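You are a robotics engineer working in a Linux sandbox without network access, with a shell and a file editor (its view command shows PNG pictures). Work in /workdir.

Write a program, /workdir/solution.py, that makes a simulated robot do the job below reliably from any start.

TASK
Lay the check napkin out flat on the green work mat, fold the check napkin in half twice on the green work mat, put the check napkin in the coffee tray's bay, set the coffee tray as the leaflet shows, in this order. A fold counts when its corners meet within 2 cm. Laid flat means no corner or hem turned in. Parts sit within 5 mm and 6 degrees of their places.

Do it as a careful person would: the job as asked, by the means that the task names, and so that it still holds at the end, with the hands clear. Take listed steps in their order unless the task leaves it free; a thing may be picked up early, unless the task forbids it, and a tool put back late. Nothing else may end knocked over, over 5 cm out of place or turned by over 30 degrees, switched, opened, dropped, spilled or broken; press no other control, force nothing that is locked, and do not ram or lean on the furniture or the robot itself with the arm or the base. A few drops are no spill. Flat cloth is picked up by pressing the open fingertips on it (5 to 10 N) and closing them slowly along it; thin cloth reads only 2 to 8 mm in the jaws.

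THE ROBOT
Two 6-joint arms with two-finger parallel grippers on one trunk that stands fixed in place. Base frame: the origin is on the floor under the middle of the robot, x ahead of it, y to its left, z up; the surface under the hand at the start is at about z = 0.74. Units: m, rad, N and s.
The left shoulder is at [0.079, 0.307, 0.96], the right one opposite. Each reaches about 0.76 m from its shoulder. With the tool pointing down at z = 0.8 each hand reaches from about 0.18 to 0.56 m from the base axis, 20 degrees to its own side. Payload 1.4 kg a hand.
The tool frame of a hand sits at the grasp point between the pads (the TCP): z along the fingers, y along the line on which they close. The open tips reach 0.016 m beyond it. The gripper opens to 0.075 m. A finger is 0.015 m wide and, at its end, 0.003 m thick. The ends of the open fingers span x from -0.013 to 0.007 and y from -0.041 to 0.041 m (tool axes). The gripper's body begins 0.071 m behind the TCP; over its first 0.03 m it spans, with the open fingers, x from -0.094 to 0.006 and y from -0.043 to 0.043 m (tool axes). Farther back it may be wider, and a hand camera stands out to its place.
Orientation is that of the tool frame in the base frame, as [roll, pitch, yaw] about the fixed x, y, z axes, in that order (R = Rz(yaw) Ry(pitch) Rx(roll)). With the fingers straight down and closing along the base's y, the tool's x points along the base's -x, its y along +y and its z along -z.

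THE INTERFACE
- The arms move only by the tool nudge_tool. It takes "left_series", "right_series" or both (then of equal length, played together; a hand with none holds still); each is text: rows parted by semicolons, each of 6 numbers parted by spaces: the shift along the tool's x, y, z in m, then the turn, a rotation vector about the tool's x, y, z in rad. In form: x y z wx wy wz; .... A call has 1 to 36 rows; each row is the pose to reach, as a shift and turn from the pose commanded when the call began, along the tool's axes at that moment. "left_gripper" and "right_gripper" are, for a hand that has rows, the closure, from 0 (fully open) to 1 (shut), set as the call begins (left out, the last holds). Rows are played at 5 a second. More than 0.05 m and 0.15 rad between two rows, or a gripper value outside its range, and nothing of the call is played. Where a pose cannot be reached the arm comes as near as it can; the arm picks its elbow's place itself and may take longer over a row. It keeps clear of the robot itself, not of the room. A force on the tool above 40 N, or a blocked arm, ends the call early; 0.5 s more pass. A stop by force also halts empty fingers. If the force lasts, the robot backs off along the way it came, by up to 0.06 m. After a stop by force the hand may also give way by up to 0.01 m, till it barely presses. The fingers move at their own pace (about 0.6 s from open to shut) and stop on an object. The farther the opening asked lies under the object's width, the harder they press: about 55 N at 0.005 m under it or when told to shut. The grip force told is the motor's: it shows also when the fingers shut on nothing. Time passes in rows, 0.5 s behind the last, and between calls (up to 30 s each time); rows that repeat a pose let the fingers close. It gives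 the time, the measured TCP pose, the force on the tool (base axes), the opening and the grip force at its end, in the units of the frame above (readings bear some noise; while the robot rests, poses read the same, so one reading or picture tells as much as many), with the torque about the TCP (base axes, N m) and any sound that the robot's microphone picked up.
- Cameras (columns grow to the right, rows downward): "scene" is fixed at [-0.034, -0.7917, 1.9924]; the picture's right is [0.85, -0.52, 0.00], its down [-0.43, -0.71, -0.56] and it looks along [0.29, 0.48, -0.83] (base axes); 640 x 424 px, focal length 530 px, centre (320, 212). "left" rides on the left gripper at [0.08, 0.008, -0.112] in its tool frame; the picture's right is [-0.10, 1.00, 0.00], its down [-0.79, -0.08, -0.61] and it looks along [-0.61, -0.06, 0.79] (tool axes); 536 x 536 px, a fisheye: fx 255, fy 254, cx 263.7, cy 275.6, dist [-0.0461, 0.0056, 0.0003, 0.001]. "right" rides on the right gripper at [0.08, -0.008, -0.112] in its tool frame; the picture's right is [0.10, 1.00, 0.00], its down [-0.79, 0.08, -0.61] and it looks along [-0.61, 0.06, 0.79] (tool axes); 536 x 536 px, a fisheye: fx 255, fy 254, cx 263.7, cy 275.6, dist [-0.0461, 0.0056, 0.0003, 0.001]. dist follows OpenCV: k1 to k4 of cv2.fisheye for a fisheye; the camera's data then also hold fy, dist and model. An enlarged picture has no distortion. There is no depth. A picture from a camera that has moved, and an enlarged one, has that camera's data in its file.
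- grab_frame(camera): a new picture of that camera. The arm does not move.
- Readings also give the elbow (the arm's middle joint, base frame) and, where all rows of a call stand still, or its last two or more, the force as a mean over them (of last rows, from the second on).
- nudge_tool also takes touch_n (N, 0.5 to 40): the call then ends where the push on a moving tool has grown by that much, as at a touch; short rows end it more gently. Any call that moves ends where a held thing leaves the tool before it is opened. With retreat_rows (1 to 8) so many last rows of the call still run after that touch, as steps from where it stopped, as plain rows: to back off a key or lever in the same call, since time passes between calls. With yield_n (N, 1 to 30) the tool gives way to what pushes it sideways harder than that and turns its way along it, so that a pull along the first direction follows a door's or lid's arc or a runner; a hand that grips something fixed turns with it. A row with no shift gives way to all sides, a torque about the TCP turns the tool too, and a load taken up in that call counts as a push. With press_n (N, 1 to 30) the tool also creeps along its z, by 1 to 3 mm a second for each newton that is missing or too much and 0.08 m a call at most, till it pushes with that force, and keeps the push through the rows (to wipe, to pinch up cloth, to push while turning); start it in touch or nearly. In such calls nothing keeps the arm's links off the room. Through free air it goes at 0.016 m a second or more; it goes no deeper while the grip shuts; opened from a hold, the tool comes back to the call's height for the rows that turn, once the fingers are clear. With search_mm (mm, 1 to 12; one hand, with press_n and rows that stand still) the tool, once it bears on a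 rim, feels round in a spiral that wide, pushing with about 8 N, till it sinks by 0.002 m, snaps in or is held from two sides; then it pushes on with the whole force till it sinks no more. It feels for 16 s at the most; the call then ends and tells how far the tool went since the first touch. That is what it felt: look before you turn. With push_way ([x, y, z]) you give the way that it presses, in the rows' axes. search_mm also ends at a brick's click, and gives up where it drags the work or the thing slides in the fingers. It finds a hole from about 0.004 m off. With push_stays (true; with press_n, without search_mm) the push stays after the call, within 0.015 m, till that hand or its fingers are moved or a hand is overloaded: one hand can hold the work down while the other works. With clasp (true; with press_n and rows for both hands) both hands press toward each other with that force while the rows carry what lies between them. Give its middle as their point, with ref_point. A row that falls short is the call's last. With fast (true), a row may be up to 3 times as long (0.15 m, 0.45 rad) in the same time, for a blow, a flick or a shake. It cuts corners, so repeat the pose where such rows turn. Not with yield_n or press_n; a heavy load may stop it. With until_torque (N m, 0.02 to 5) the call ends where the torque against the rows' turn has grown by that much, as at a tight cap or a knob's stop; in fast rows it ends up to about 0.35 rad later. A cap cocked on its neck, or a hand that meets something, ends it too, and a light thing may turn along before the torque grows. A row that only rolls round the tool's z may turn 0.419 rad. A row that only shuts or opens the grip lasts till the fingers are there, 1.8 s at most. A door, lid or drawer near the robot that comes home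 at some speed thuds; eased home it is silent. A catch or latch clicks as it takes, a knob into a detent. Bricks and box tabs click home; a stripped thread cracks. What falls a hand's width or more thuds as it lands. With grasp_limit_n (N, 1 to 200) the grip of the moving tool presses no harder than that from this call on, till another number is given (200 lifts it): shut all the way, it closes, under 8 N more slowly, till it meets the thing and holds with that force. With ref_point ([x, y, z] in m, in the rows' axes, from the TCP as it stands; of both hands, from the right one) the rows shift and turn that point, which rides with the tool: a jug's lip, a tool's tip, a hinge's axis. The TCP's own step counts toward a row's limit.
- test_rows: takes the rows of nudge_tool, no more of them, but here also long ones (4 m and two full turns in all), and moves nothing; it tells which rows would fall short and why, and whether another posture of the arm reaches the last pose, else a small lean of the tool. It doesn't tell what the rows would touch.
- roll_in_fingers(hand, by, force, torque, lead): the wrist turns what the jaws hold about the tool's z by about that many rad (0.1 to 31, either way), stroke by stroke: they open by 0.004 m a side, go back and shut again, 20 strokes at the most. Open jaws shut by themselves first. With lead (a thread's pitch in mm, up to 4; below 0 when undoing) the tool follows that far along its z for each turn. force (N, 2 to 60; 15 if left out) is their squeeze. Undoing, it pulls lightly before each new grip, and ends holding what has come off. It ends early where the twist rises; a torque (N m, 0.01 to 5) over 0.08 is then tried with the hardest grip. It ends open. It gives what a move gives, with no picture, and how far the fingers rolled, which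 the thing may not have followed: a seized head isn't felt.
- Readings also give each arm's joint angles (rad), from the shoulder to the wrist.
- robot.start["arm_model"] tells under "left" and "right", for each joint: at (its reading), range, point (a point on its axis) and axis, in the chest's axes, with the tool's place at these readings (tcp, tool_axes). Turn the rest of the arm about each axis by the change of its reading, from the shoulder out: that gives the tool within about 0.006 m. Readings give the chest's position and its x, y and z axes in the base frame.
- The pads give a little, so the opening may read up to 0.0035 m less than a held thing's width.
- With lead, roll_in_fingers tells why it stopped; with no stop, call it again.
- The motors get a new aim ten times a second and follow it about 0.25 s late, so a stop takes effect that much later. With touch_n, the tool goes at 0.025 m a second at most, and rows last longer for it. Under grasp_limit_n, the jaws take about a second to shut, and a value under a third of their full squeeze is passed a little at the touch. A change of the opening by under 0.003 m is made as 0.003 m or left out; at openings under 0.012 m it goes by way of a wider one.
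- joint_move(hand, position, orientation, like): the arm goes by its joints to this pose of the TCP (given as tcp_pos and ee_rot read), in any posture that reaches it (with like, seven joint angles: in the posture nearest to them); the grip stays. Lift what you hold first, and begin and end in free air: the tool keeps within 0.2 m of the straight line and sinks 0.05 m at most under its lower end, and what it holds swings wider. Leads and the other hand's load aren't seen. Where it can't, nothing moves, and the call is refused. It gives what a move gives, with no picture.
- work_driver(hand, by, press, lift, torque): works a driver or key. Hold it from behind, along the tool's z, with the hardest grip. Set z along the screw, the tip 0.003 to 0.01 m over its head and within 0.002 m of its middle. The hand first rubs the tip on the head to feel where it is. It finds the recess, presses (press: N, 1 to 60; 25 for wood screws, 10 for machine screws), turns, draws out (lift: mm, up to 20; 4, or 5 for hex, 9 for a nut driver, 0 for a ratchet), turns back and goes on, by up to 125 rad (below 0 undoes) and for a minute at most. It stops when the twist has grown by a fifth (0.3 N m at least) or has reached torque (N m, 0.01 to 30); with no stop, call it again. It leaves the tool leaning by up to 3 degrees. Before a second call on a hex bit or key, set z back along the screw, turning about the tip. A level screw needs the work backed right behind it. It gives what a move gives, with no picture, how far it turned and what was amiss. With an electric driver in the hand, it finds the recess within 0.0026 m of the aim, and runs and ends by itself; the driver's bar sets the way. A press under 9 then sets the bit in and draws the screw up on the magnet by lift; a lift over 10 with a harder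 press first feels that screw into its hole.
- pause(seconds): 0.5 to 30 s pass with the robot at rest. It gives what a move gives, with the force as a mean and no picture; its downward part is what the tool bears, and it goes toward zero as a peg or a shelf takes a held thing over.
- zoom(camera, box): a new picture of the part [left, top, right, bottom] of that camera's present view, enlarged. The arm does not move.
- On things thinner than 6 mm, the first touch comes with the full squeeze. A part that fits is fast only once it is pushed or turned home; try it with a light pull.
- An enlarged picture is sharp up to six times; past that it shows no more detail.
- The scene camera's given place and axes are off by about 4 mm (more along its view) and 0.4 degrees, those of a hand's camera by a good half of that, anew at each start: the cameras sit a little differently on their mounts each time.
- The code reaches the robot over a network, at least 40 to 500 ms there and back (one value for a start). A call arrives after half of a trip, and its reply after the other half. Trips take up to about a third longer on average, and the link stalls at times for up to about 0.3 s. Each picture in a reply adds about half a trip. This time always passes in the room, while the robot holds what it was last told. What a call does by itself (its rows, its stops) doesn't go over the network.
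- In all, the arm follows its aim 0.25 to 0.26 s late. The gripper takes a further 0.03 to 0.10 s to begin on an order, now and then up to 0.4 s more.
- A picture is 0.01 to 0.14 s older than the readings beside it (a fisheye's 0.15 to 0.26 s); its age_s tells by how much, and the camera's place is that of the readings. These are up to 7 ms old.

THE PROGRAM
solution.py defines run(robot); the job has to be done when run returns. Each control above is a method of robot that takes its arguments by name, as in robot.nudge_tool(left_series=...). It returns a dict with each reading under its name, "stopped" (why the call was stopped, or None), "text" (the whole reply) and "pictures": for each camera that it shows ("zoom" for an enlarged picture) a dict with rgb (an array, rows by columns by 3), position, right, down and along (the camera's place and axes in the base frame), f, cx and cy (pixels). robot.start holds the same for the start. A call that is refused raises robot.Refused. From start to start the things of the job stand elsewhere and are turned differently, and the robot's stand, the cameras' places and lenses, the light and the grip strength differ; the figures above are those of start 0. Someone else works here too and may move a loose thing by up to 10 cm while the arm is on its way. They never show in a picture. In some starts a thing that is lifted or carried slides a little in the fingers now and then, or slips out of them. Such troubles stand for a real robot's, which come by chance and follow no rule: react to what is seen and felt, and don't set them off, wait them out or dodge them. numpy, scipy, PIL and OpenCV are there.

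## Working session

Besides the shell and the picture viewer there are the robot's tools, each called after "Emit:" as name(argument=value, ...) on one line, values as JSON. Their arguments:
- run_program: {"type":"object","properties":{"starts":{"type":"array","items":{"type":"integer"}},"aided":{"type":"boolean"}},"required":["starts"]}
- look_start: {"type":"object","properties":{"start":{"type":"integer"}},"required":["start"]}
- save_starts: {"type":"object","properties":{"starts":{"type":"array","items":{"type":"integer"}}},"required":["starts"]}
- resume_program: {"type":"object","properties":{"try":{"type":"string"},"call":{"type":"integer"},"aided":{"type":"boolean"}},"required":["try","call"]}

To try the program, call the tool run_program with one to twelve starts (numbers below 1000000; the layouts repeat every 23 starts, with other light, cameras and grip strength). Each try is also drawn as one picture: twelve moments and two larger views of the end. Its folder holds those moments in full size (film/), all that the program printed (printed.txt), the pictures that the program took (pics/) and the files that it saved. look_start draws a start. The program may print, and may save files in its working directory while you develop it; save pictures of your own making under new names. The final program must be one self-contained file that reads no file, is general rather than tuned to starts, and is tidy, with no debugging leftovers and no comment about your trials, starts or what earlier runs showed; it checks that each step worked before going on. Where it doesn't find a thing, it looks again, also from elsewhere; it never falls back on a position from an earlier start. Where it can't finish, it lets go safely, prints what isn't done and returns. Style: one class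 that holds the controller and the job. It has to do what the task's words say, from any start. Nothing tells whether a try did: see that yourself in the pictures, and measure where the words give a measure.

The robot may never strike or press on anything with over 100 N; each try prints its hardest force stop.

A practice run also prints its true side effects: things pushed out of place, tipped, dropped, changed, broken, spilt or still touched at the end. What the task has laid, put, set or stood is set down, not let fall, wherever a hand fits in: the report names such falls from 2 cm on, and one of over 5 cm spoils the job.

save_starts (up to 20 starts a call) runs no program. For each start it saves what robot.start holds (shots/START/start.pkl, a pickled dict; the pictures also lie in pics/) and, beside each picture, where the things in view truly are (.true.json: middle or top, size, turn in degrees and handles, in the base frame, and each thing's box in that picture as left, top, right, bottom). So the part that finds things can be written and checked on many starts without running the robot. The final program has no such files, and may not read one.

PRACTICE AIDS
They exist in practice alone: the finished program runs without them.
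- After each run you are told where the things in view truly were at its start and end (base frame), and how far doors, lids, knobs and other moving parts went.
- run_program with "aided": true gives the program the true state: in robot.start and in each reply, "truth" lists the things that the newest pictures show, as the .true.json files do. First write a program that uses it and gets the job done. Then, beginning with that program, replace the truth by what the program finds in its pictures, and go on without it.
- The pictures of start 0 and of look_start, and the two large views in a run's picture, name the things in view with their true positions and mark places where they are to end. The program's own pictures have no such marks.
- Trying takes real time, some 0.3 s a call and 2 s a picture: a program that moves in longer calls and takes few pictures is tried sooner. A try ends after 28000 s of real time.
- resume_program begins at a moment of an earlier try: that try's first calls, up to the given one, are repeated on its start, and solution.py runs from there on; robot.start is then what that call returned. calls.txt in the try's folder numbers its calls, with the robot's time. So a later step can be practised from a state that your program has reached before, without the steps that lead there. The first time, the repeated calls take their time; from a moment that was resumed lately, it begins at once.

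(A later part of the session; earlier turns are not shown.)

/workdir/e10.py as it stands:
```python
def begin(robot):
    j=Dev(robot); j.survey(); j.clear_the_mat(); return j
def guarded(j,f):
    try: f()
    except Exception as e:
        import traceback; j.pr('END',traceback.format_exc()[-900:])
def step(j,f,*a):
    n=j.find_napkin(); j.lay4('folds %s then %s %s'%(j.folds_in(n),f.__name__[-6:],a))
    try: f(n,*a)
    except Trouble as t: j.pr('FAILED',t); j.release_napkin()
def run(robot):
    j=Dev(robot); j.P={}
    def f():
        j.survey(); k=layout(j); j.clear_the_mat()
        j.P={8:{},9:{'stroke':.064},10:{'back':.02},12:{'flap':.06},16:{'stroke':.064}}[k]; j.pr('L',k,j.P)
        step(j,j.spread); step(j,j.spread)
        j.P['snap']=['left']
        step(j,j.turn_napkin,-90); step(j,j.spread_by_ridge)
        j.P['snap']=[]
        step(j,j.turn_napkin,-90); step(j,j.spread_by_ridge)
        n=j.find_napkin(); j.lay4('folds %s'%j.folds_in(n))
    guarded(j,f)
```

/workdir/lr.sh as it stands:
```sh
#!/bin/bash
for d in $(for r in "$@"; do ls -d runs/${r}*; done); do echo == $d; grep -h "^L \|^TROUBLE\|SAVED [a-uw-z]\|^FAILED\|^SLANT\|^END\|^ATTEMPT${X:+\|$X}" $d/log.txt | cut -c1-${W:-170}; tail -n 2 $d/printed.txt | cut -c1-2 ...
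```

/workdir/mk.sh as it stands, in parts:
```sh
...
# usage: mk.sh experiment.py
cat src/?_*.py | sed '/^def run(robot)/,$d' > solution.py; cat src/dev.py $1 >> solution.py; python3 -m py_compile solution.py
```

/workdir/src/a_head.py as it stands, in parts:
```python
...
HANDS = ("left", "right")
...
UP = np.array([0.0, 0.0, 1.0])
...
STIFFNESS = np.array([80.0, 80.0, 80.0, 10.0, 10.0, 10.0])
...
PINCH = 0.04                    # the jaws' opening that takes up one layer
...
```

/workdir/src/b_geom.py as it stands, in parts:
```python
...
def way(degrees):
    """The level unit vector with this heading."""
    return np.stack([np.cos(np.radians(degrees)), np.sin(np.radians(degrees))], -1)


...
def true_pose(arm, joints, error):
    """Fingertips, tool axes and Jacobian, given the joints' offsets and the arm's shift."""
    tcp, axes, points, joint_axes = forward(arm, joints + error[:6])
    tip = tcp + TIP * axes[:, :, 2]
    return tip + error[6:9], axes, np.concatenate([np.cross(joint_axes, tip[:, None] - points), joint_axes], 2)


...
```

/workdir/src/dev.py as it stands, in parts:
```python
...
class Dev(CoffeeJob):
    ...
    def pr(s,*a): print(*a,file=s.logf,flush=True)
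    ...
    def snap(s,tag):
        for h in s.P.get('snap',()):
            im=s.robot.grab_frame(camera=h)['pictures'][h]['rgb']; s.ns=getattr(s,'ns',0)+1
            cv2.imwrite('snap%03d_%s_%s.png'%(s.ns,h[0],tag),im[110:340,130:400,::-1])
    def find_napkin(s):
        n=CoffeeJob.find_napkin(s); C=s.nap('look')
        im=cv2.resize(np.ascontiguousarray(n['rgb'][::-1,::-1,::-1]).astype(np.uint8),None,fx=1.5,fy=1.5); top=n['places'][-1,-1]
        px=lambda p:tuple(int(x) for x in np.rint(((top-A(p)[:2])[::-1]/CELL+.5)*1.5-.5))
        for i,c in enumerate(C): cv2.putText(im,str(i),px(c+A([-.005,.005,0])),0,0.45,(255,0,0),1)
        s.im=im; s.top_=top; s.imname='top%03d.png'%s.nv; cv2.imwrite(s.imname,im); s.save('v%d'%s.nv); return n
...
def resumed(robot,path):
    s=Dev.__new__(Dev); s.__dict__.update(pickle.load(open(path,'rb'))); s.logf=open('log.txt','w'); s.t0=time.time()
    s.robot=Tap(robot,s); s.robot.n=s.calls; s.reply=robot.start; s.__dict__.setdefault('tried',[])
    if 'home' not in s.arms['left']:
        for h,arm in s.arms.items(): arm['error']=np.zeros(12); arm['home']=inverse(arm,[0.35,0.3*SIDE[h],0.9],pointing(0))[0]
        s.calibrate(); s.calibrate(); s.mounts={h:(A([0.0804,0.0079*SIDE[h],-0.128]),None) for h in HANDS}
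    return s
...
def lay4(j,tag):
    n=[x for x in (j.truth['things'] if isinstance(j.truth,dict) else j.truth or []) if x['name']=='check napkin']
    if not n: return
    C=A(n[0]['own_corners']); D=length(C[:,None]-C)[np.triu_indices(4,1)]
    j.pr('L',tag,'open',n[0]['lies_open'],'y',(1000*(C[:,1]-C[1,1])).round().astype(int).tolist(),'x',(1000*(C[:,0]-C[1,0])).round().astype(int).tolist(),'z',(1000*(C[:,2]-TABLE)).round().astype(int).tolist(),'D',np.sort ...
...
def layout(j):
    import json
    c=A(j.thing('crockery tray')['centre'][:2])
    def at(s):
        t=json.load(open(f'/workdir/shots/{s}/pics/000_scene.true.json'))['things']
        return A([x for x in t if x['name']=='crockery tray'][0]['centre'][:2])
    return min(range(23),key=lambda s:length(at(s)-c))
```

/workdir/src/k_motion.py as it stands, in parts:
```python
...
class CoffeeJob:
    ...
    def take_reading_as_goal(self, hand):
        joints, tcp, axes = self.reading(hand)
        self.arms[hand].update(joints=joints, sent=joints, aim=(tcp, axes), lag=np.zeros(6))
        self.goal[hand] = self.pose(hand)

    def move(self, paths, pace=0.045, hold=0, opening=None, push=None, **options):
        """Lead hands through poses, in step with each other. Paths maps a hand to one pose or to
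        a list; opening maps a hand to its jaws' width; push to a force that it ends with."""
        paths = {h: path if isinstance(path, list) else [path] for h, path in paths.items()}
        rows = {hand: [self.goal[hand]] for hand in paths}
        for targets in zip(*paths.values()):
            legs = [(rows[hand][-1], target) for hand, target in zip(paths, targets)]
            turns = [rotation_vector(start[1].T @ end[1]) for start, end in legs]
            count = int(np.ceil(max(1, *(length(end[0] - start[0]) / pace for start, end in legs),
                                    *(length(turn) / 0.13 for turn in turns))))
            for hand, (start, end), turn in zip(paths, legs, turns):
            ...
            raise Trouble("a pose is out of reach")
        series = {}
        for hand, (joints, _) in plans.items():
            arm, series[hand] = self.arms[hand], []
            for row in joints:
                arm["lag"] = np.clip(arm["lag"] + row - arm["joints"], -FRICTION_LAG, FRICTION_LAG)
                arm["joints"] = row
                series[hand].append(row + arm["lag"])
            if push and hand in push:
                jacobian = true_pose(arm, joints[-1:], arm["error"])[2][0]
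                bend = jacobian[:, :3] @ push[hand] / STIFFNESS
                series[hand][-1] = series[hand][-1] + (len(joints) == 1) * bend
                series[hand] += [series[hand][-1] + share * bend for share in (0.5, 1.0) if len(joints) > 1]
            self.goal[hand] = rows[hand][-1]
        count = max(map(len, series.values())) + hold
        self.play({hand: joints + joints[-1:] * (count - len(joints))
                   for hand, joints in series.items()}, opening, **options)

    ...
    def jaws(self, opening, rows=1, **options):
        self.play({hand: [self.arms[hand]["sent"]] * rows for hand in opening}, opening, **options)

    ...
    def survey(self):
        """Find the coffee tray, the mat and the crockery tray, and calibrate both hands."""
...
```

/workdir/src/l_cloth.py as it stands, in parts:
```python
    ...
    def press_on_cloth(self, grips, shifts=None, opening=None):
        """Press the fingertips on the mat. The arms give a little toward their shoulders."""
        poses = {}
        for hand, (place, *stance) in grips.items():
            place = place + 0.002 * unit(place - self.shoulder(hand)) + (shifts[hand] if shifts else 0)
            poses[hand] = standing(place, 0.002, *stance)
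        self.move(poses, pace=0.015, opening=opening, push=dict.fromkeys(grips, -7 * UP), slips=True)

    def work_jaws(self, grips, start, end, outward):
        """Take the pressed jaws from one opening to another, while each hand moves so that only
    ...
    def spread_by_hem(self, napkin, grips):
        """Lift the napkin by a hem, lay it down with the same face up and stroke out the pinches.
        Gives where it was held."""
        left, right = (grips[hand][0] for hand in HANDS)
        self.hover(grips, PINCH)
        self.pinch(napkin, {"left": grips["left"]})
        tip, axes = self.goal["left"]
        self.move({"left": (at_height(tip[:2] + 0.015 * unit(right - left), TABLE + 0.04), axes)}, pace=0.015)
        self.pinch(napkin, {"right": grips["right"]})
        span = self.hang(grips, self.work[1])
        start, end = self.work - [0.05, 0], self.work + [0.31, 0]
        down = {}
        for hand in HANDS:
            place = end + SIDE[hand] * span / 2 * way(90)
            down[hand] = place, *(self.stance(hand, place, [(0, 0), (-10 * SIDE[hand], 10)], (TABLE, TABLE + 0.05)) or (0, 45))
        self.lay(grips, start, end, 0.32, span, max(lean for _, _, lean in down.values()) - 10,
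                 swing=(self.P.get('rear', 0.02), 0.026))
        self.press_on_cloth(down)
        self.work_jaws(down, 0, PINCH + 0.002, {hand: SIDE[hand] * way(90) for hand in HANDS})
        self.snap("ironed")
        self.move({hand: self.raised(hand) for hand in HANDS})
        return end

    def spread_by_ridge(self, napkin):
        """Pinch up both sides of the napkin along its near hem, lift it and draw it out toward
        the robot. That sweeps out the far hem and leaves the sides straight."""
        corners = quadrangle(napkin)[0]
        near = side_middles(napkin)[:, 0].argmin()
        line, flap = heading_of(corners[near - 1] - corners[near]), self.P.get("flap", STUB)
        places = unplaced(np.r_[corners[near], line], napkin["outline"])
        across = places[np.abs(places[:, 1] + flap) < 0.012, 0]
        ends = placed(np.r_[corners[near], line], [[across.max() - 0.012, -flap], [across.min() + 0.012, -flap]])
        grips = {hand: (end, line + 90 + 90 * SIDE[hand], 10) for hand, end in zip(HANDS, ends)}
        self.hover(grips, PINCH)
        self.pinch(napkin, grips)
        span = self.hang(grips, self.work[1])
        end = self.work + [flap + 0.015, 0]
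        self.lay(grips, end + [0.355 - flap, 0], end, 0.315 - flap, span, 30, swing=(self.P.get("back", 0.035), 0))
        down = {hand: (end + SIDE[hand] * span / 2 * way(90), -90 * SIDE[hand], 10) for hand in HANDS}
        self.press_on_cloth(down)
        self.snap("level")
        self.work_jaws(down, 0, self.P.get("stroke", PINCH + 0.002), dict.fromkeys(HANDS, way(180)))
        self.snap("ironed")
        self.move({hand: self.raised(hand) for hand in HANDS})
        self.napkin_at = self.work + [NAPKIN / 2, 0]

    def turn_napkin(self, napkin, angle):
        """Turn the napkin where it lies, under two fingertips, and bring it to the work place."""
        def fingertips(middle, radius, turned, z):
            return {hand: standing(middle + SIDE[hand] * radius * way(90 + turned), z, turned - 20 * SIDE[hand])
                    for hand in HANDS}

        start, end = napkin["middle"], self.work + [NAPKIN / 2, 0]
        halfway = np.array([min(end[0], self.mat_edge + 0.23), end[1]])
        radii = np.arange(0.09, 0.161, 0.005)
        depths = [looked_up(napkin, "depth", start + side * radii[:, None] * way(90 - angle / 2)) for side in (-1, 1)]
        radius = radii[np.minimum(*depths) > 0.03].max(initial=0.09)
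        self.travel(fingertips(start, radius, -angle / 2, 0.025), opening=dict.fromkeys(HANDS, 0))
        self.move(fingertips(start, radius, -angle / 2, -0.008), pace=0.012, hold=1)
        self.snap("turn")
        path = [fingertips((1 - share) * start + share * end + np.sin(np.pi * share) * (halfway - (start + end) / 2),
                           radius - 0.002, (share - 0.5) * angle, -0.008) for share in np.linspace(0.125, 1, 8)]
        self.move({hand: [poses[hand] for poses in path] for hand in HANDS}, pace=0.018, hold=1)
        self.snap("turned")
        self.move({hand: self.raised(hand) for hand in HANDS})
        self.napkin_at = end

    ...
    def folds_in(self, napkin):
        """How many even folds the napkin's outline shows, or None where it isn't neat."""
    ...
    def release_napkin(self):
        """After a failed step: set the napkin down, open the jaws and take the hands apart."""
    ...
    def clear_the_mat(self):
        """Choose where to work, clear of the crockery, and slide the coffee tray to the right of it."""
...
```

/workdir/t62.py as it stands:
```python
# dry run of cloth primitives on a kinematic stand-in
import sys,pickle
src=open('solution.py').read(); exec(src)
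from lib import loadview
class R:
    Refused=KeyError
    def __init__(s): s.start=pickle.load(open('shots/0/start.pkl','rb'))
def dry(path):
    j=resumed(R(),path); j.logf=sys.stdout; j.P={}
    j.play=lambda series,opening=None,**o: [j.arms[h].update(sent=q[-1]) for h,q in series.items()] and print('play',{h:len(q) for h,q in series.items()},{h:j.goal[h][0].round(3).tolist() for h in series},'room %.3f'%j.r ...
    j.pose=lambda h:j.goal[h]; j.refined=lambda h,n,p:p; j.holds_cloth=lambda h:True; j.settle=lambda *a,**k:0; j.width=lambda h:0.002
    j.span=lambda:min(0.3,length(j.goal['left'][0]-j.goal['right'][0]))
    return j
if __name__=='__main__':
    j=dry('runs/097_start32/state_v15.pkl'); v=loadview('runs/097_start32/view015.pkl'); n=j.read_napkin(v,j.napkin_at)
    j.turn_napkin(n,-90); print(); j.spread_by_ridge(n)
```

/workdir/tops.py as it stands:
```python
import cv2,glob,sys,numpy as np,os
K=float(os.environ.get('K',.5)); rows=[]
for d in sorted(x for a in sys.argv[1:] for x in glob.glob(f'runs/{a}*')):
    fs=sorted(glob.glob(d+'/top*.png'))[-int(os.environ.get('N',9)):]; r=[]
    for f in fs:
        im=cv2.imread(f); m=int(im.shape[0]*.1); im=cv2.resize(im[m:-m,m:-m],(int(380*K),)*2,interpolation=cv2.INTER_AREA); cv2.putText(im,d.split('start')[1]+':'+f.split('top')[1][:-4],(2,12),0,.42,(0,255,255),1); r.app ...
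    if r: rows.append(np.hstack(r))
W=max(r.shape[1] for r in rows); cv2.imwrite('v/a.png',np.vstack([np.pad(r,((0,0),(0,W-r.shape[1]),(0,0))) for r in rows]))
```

```bash
cd /workdir
python3 - <<'E'
p='src/k_motion.py'; s=open(p).read()
old=s[s.index("            if push and hand in push:"):s.index("            self.goal[hand] = rows[hand][-1]")]
new='''            if push and hand in push:
                bends = true_pose(arm, joints, arm["error"])[2][..., :3] @ push[hand] / STIFFNESS
                if arm["pressing"]:
                    series[hand] = list(series[hand] + bends)
                else:
                    series[hand] += [series[hand][-1] + share * bends[-1] for share in (0.5, 1.0)]
            arm["pressing"] = bool(push) and hand in push
'''
s=s.replace(old,new)
s=s.replace('''aim=(tcp, axes), lag=np.zeros(6))''','''aim=(tcp, axes), lag=np.zeros(6), pressing=False)''')
s=s.replace("push to a force that it ends with.","push to a force with which it presses\n        on arriving, or all the way if it presses already.")
open(p,'w').write(s)
p='src/l_cloth.py'; s=open(p).read()
s=s.replace('''span, 30, swing=(self.P.get("back", 0.035), 0))''','''span, self.P.get("tilt", 45), swing=(self.P.get("back", 0.008), 0))''')
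s=s.replace('''        self.press_on_cloth(down)
        self.snap("level")
        self.work_jaws(down, 0, self.P.get("stroke", PINCH + 0.002), dict.fromkeys(HANDS, way(180)))
''','''        if self.P.get("plain"):
            self.jaws(dict.fromkeys(HANDS, 0.02))
        else:
            self.press_on_cloth(down)
            self.snap("level")
            self.work_jaws(down, 0, self.P.get("stroke", PINCH + 0.002), dict.fromkeys(HANDS, way(180)))
''')
s=s.replace('''self.move(fingertips(start, radius, -angle / 2, -0.008), pace=0.012, hold=1)''','''push = dict.fromkeys(HANDS, -7 * UP)
        self.move(fingertips(start, radius, -angle / 2, 0.002), pace=0.012, push=push)''')
s=s.replace("(share - 0.5) * angle, -0.008)","(share - 0.5) * angle, 0.002)").replace("for hand in HANDS}, pace=0.018, hold=1)","for hand in HANDS}, pace=0.018, push=push)")
open(p,'w').write(s)
p='src/dev.py'; s=open(p).read()
s=s.replace("    if 'home' not in s.arms['left']:","    for arm in s.arms.values(): arm.setdefault('pressing',False)\n    if 'home' not in s.arms['left']:")
open(p,'w').write(s)
E
grep -n "push" src/m_parts.py src/l_cloth.py | cut -c1-170
cat > e.py <<'E'
def step(j,f,*a):
    n=j.find_napkin(); j.lay4('folds %s then %s %s'%(j.folds_in(n),f.__name__[-6:],a))
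    try: f(n,*a)
    except Trouble as t: j.pr('FAILED',t); j.release_napkin()
def run(robot):
    j=Dev(robot); j.P={}
    def f():
        j.survey(); k=layout(j); j.clear_the_mat()
        j.P={8:{},9:{'stroke':.064},10:{'back':0,'tilt':55},11:{'plain':1},15:{'back':.012,'tilt':35}}[k]; j.pr('L',k,j.P)
        step(j,j.spread); step(j,j.spread)
        j.P['snap']=['left']
        step(j,j.spread_by_ridge)
        j.P['snap']=[]
        step(j,j.turn_napkin,-82); step(j,j.spread_by_ridge)
        step(j,j.fold_lengthwise)
        n=j.find_napkin(); j.lay4('folds %s'%j.folds_in(n))
    guarded(j,f)
E
cat ex.py e.py > e10.py; ./mk.sh e10.py; python3 t62.py 2>&1 | cut -c1-170 | sed -n '1,4p;18,30p'
```

```text
src/l_cloth.py:45:        self.move(poses, pace=0.015, opening=opening, push=dict.fromkeys(grips, -7 * UP), slips=True)
src/l_cloth.py:82:        mat beside them, pushes them up against it. Gives the place of the grip."""
src/l_cloth.py:296:        push = dict.fromkeys(HANDS, -7 * UP)
src/l_cloth.py:297:        self.move(fingertips(start, radius, -angle / 2, 0.002), pace=0.012, push=push)
src/l_cloth.py:301:        self.move({hand: [poses[hand] for poses in path] for hand in HANDS}, pace=0.018, push=push)
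src/l_cloth.py:367:        self.move({"left": pin(0.003)}, pace=0.015, push={"left": -9 * UP})
play {'left': 11, 'right': 11} {'left': [0.351, 0.115, 0.765], 'right': [0.577, -0.112, 0.765]} room 0.125
play {'left': 4, 'right': 4} {'left': [0.351, 0.115, 0.742], 'right': [0.577, -0.112, 0.742]} room 0.118
play {'left': 16, 'right': 16} {'left': [0.578, 0.112, 0.742], 'right': [0.355, -0.112, 0.742]} room 0.086
play {'left': 3, 'right': 3} {'left': [0.578, 0.112, 0.855], 'right': [0.355, -0.112, 0.855]} room 0.129
play {'left': 10, 'right': 10} {'left': [0.672, 0.148, 1.03], 'right': [0.672, -0.148, 1.03]} room 0.160
play {'left': 16, 'right': 16} {'left': [0.363, 0.148, 0.774], 'right': [0.363, -0.148, 0.774]} room 0.043
play {'left': 7, 'right': 7} {'left': [0.358, 0.148, 0.744], 'right': [0.358, -0.148, 0.744]} room 0.037
play {'left': 9, 'right': 9} {'left': [0.359, 0.143, 0.743], 'right': [0.359, -0.143, 0.743]} room 0.062
play {'left': 1, 'right': 1} {'left': [0.354, 0.143, 0.743], 'right': [0.354, -0.143, 0.743]} room 0.063
play {'left': 1, 'right': 1} {'left': [0.349, 0.143, 0.743], 'right': [0.349, -0.143, 0.743]} room 0.064
play {'left': 1, 'right': 1} {'left': [0.344, 0.143, 0.743], 'right': [0.344, -0.143, 0.743]} room 0.065
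play {'left': 1, 'right': 1} {'left': [0.338, 0.143, 0.743], 'right': [0.338, -0.143, 0.743]} room 0.066
play {'left': 3, 'right': 3} {'left': [0.338, 0.143, 0.855], 'right': [0.338, -0.143, 0.855]} room 0.117
```

Emit:
run_program(starts=[31,32,33,34,38], aided=true)

```text
start 31: the program ran to its end; ended at 277 s after 174 calls; force stops 0; side effects: none; picture: runs/099_start31/film.png
truly, at the start (base frame, m): check napkin middle [0.481, 0.085, 0.763], its own corners [[0.52, 0.213, 0.743], [0.489, 0.096, 0.74], [0.372, -0.01, 0.741], [0.527, 0.076, 0.751]], 20% lying open; coffee tray's bay top [0.524, -0.193, 0.746], turned -86.0 degrees; coffee tray middle [0.619, -0.186, 0.75], turned -86.0 degrees; blue coffee beaker middle [0.33, 0.41, 0.771], turned -82.0 degrees; blue coffee beaker middle [0.426, 0.339, 0.771], turned -82.0 degrees; cream pourer middle [0.51, 0.351, 0.778], turned -82.0 degrees; small tumbler middle [0.498, 0.435, 0.782], turned -82.0 degrees; small tumbler middle [0.594, 0.364, 0.782], turned -82.0 degrees; yellow sugar pot middle [0.414, 0.423, 0.77], turned -82.0 degrees; sugar pot lid middle [0.342, 0.326, 0.759], turned -82.0 degrees; crockery tray middle [0.462, 0.387, 0.746], turned -82.0 degrees
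truly, at the end (base frame, m): check napkin middle [0.379, -0.062, 0.742], its own corners [[0.431, 0.103, 0.742], [0.426, -0.222, 0.746], [0.483, -0.232, 0.742], [0.483, 0.102, 0.741]], 59% lying open; green work mat top [0.52, 0.1, 0.74], turned 0.0 degrees; coffee tray's bay top [0.405, -0.444, 0.746], turned -87.0 degrees; coffee tray middle [0.5, -0.44, 0.75], turned -87.0 degrees; blue coffee beaker middle [0.33, 0.41, 0.771], turned -82.0 degrees; blue coffee beaker middle [0.426, 0.339, 0.771], turned -82.0 degrees; cream pourer middle [0.51, 0.351, 0.778], turned -82.0 degrees; small tumbler middle [0.498, 0.435, 0.782], turned -82.0 degrees; small tumbler middle [0.594, 0.364, 0.782], turned -82.0 degrees; yellow sugar pot middle [0.414, 0.423, 0.77], turned -82.0 degrees; sugar pot lid middle [0.342, 0.326, 0.759], turned -82.0 degrees; crockery tray middle [0.462, 0.387, 0.746], turned -82.0 degrees

start 32: the program ran to its end; ended at 292 s after 191 calls; force stops 0; side effects: none; picture: runs/099_start32/film.png
truly, at the start (base frame, m): check napkin middle [0.48, 0.036, 0.765], its own corners [[0.516, 0.164, 0.743], [0.489, 0.046, 0.74], [0.371, -0.043, 0.748], [0.525, 0.027, 0.747]], 21% lying open; green work mat top [0.52, 0.05, 0.74], turned 0.0 degrees; coffee tray's bay top [0.446, -0.169, 0.746], turned -106.0 degrees; coffee tray middle [0.537, -0.196, 0.75], turned -106.0 degrees; blue coffee beaker middle [0.365, 0.445, 0.771], turned -99.0 degrees; blue coffee beaker middle [0.435, 0.348, 0.771], turned -99.0 degrees; cream pourer middle [0.519, 0.334, 0.778], turned -99.0 degrees; small tumbler middle [0.533, 0.418, 0.782], turned -99.0 degrees; small tumbler middle [0.603, 0.32, 0.782], turned -99.0 degrees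; yellow sugar pot middle [0.449, 0.432, 0.77], turned -99.0 degrees; sugar pot lid middle [0.351, 0.362, 0.759], turned -99.0 degrees; crockery tray middle [0.484, 0.383, 0.746], turned -99.0 degrees
truly, at the end (base frame, m): check napkin middle [0.378, -0.064, 0.742], its own corners [[0.438, -0.234, 0.743], [0.461, -0.226, 0.752], [0.47, 0.108, 0.741], [0.44, 0.099, 0.747]], 54% lying open; green work mat top [0.52, 0.05, 0.74], turned 0.0 degrees; coffee tray's bay top [0.404, -0.447, 0.746], turned -89.0 degrees; coffee tray middle [0.499, -0.446, 0.75], turned -89.0 degrees; blue coffee beaker middle [0.365, 0.445, 0.771], turned -99.0 degrees; blue coffee beaker middle [0.435, 0.348, 0.771], turned -99.0 degrees; cream pourer middle [0.519, 0.334, 0.778], turned -99.0 degrees; small tumbler middle [0.533, 0.418, 0.782], turned -99.0 degrees; small tumbler middle [0.603, 0.32, 0.782], turned -99.0 degrees; yellow sugar pot middle [0.449, 0.432, 0.77], turned -99.0 degrees; sugar pot lid middle [0.351, 0.362, 0.759], turned -99.0 degrees; crockery tray middle [0.484, 0.383, 0.746], turned -99.0 degrees

start 33: the program ran to its end; ended at 260 s after 171 calls; force stops 0; side effects: none; picture: runs/099_start33/film.png
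truly, at the start (base frame, m): check napkin middle [0.531, 0.085, 0.763], its own corners [[0.57, 0.213, 0.743], [0.539, 0.096, 0.74], [0.422, -0.01, 0.741], [0.577, 0.076, 0.751]], 20% lying open; green work mat top [0.57, 0.1, 0.74], turned 0.0 degrees; coffee tray's bay top [0.458, -0.276, 0.746], turned -84.0 degrees; coffee tray middle [0.552, -0.266, 0.75], turned -84.0 degrees; blue coffee beaker middle [0.413, 0.469, 0.771], turned -95.0 degrees; blue coffee beaker middle [0.49, 0.377, 0.771], turned -95.0 degrees; cream pourer middle [0.575, 0.37, 0.778], turned -95.0 degrees; small tumbler middle [0.582, 0.455, 0.782], turned -95.0 degrees; small tumbler middle [0.659, 0.363, 0.782], turned -95.0 degrees; yellow sugar pot middle [0.497, 0.462, 0.77], turned -95.0 degrees; sugar pot lid middle [0.405, 0.385, 0.759], turned -95.0 degrees; crockery tray middle [0.536, 0.416, 0.746], turned -95.0 degrees
truly, at the end (base frame, m): check napkin middle [0.404, -0.094, 0.742], its own corners [[0.466, 0.075, 0.745], [0.474, -0.254, 0.744], [0.499, -0.258, 0.745], [0.493, 0.067, 0.741]], 53% lying open; green work mat top [0.57, 0.1, 0.74], turned 0.0 degrees; coffee tray's bay top [0.446, -0.486, 0.746], turned -89.0 degrees; coffee tray middle [0.541, -0.484, 0.75], turned -89.0 degrees; blue coffee beaker middle [0.413, 0.469, 0.771], turned -95.0 degrees; blue coffee beaker middle [0.49, 0.377, 0.771], turned -95.0 degrees; cream pourer middle [0.575, 0.37, 0.778], turned -95.0 degrees; small tumbler middle [0.582, 0.455, 0.782], turned -95.0 degrees; small tumbler middle [0.659, 0.363, 0.782], turned -95.0 degrees; yellow sugar pot middle [0.497, 0.462, 0.77], turned -95.0 degrees; sugar pot lid middle [0.405, 0.385, 0.759], turned -95.0 degrees; crockery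 tray middle [0.536, 0.416, 0.746], turned -95.0 degrees

start 34: the program ran to its end; ended at 286 s after 172 calls; force stops 0; side effects: none; picture: runs/099_start34/film.png
truly, at the start (base frame, m): check napkin middle [0.481, 0.135, 0.763], its own corners [[0.52, 0.263, 0.743], [0.489, 0.146, 0.74], [0.372, 0.04, 0.741], [0.527, 0.126, 0.751]], 20% lying open; coffee tray's bay top [0.445, -0.223, 0.746], turned -86.0 degrees; coffee tray middle [0.539, -0.217, 0.75], turned -86.0 degrees; blue coffee beaker middle [0.324, 0.537, 0.771], turned -85.0 degrees; blue coffee beaker middle [0.417, 0.46, 0.771], turned -85.0 degrees; cream pourer middle [0.501, 0.468, 0.778], turned -85.0 degrees; small tumbler middle [0.494, 0.552, 0.782], turned -85.0 degrees; small tumbler middle [0.586, 0.475, 0.782], turned -85.0 degrees; yellow sugar pot middle [0.409, 0.544, 0.77], turned -85.0 degrees; sugar pot lid middle [0.332, 0.452, 0.759], turned -85.0 degrees; crockery tray middle [0.455, 0.506, 0.746], turned -85.0 degrees
truly, at the end (base frame, m): check napkin middle [0.378, -0.072, 0.742], its own corners [[0.43, 0.096, 0.741], [0.425, -0.233, 0.745], [0.473, -0.245, 0.742], [0.481, 0.087, 0.741]], 57% lying open; green work mat top [0.52, 0.15, 0.74], turned 0.0 degrees; coffee tray's bay top [0.401, -0.447, 0.746], turned -89.0 degrees; coffee tray middle [0.496, -0.445, 0.75], turned -89.0 degrees; blue coffee beaker middle [0.324, 0.537, 0.771], turned -85.0 degrees; blue coffee beaker middle [0.417, 0.46, 0.771], turned -85.0 degrees; cream pourer middle [0.501, 0.468, 0.778], turned -85.0 degrees; small tumbler middle [0.494, 0.552, 0.782], turned -85.0 degrees; small tumbler middle [0.586, 0.475, 0.782], turned -85.0 degrees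; yellow sugar pot middle [0.409, 0.544, 0.77], turned -85.0 degrees; sugar pot lid middle [0.332, 0.452, 0.759], turned -85.0 degrees; crockery tray middle [0.455, 0.506, 0.746], turned -85.0 degrees

start 38: the program ran to its end; ended at 276 s after 181 calls; force stops 0; side effects: none; picture: runs/099_start38/film.png
truly, at the start (base frame, m): check napkin middle [0.48, 0.036, 0.766], its own corners [[0.518, 0.162, 0.743], [0.489, 0.046, 0.74], [0.376, -0.054, 0.741], [0.523, 0.02, 0.746]], 20% lying open; coffee tray's bay top [0.532, -0.157, 0.746], turned -91.0 degrees; coffee tray middle [0.627, -0.158, 0.75], turned -91.0 degrees; blue coffee beaker middle [0.339, 0.444, 0.771], turned -90.0 degrees; blue coffee beaker middle [0.423, 0.359, 0.771], turned -90.0 degrees; cream pourer middle [0.508, 0.358, 0.778], turned -90.0 degrees; small tumbler middle [0.509, 0.443, 0.782], turned -90.0 degrees; small tumbler middle [0.593, 0.357, 0.782], turned -90.0 degrees; yellow sugar pot middle [0.424, 0.444, 0.77], turned -90.0 degrees; sugar pot lid middle [0.338, 0.359, 0.759], turned -90.0 degrees; crockery tray middle [0.466, 0.401, 0.746], turned -90.0 degrees
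truly, at the end (base frame, m): check napkin middle [0.38, -0.063, 0.741], its own corners [[0.429, 0.104, 0.744], [0.426, -0.225, 0.746], [0.486, -0.233, 0.741], [0.484, 0.1, 0.741]], 60% lying open; green work mat top [0.52, 0.05, 0.74], turned 0.0 degrees; coffee tray's bay top [0.402, -0.444, 0.746], turned -88.0 degrees; coffee tray middle [0.497, -0.441, 0.75], turned -88.0 degrees; blue coffee beaker middle [0.339, 0.444, 0.771], turned -90.0 degrees; blue coffee beaker middle [0.423, 0.359, 0.771], turned -90.0 degrees; cream pourer middle [0.508, 0.358, 0.778], turned -90.0 degrees; small tumbler middle [0.509, 0.443, 0.782], turned -90.0 degrees; small tumbler middle [0.593, 0.357, 0.782], turned -90.0 degrees; yellow sugar pot middle [0.424, 0.444, 0.77], turned -90.0 degrees; sugar pot lid middle [0.338, 0.359, 0.759], turned -90.0 degrees; crockery tray middle [0.466, 0.401, 0.746], turned -90.0 degrees
```

```bash
cd /workdir && W=150 ./lr.sh 099 | grep -v "spread ()"; K=.66 N=6 python3 tops.py 099; cp v/a.png v/b.png; python3 - <<'E'
import cv2,glob,numpy as np
rows=[]
for s in (31,32,33,34,38):
    fs=sorted(glob.glob(f'runs/099_start{s}/snap*.png'))[3:]
    r=[]
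    for f in fs:
        im=cv2.imread(f)[:190]; cv2.putText(im,f.split('_')[-1][:-4],(2,12),0,.45,(0,255,255),1); r.append(im)
    while len(r)<4: r.append(r[0]*0)
    rows.append(np.hstack(r))
cv2.imwrite('v/a.png',np.vstack(rows))
E
```

```text
== runs/099_start31
L 8 {}
L folds 0 then _ridge () open 0.96 y [8, 0, -331, -322] x [-322, 0, 7, -317] z [1, 2, 1, 1] D [322, 324, 330, 331, 452, 472] top 10 hz 301 t 132.2
L folds None then napkin (-82,) open 0.91 y [-35, 0, -325, -347] x [-285, 0, 59, -271] z [1, 3, 1, 1] D [287, 312, 330, 331, 440, 450] top 24 hz 299 t
L folds None then _ridge () open 0.88 y [275, 0, -159, 95] x [-146, 0, -292, -417] z [1, 3, 1, -1] D [283, 311, 325, 332, 428, 458] top 23 hz 300 t 19
L folds None then thwise () open 0.82 y [325, 0, -27, 299] x [-18, 0, -281, -280] z [1, 4, 1, 1] D [263, 282, 326, 326, 410, 439] top 18 hz 298 t 240.
L folds None open 0.59 y [325, 0, -10, 324] x [5, 0, 57, 57] z [2, 6, 2, 1] D [52, 58, 325, 329, 334, 339] top 10 hz 298 t 276.3
== runs/099_start32
L 9 {'stroke': 0.064}
L folds None then _ridge () open 0.73 y [267, 0, 92, 217] x [37, 0, -319, -215] z [8, 1, 1, 1] D [163, 257, 270, 305, 332, 397] top 23 hz 300 t 146.7
L folds None then napkin (-82,) open 0.74 y [253, 0, 2, 144] x [3, 0, -333, -258] z [18, 1, 1, 1] D [161, 254, 283, 295, 333, 420] top 22 hz 299 t 197
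L folds None then _ridge () open 0.7 y [87, 0, 262, 271] x [242, 0, -123, 34] z [20, 1, 1, 1] D [157, 258, 273, 278, 289, 405] top 27 hz 300 t 212.3
L folds None then thwise () open 0.91 y [-18, 0, 322, 311] x [305, 0, -19, 311] z [1, 1, 1, 7] D [306, 323, 329, 330, 440, 470] top 26 hz 299 t 257.4
L folds 1 open 0.54 y [-8, 0, 334, 325] x [-23, 0, 9, -21] z [3, 12, 1, 7] D [26, 32, 326, 333, 334, 343] top 17 hz 298 t 291.3
== runs/099_start33
L 10 {'back': 0, 'tilt': 55}
L folds None then _ridge () open 0.78 y [-74, 0, -314, -313] x [-320, 0, -28, -225] z [1, 3, 1, 1] D [197, 257, 315, 328, 378, 385] top 24 hz 302 t 12
L folds None then napkin (-82,) open 0.85 y [2, 0, -326, -297] x [-318, 0, -3, -291] z [4, 3, 1, 1] D [289, 300, 318, 326, 416, 455] top 26 hz 298 t 1
L folds None then _ridge () open 0.86 y [302, 0, -91, 154] x [-98, 0, -315, -375] z [3, 3, 1, 1] D [252, 314, 318, 328, 405, 449] top 20 hz 303 t 179.
L folds None then thwise () open 0.88 y [326, 0, -47, 221] x [-46, 0, -329, -341] z [3, 3, 1, 1] D [268, 313, 329, 332, 406, 468] top 19 hz 230 t 229.
L folds 1 open 0.53 y [329, 0, -4, 321] x [-8, 0, 25, 19] z [5, 4, 5, 1] D [25, 28, 322, 325, 329, 335] top 10 hz 298 t 259.8
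== runs/099_start34
L 11 {'plain': 1}
L folds 0 then _ridge () open 0.96 y [5, 0, -333, -325] x [-315, 0, 12, -316] z [1, 1, 1, 1] D [315, 328, 330, 333, 453, 470] top 10 hz 302 t 141.6
L folds None then napkin (-82,) open 0.95 y [10, 0, -331, -322] x [-317, 0, 2, -324] z [1, 3, 1, 1] D [317, 326, 331, 332, 457, 467] top 14 hz 302 t 1
L folds None then _ridge () open 0.86 y [302, 0, -105, 155] x [-87, 0, -316, -386] z [1, 3, 1, 1] D [269, 314, 333, 333, 416, 467] top 27 hz 301 t 205
L folds None then thwise () open 0.83 y [325, 0, -27, 302] x [-10, 0, -276, -290] z [1, 3, 10, 1] D [277, 281, 325, 329, 419, 441] top 16 hz 300 t 248
L folds None open 0.57 y [329, 0, -12, 320] x [5, 0, 48, 56] z [1, 5, 2, 1] D [50, 52, 325, 329, 332, 344] top 17 hz 299 t 285.1
== runs/099_start38
L 15 {'back': 0.012, 'tilt': 35}
L folds 0 then _ridge () open 0.96 y [7, 0, -331, -327] x [-315, 0, 11, -314] z [2, 4, 1, 1] D [315, 325, 331, 334, 453, 470] top 9 hz 298 t 132.1
L folds None then napkin (-82,) open 0.94 y [52, 0, -329, -272] x [-323, 0, -50, -353] z [1, 4, 1, 1] D [308, 325, 327, 333, 446, 469] top 21 hz 298 t
L folds None then _ridge () open 0.87 y [304, 0, -66, 216] x [-50, 0, -325, -367] z [2, 4, 1, 1] D [285, 308, 329, 332, 426, 461] top 25 hz 299 t 193.
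L folds None then thwise () open 0.83 y [328, 0, 9, 327] x [22, 0, -281, -278] z [1, 4, 1, 1] D [281, 300, 318, 329, 429, 440] top 20 hz 298 t 242.5
L folds None open 0.6 y [329, 0, -8, 325] x [3, 0, 60, 58] z [4, 6, 1, 1] D [55, 61, 329, 330, 333, 342] top 7 hz 297 t 275.7
```

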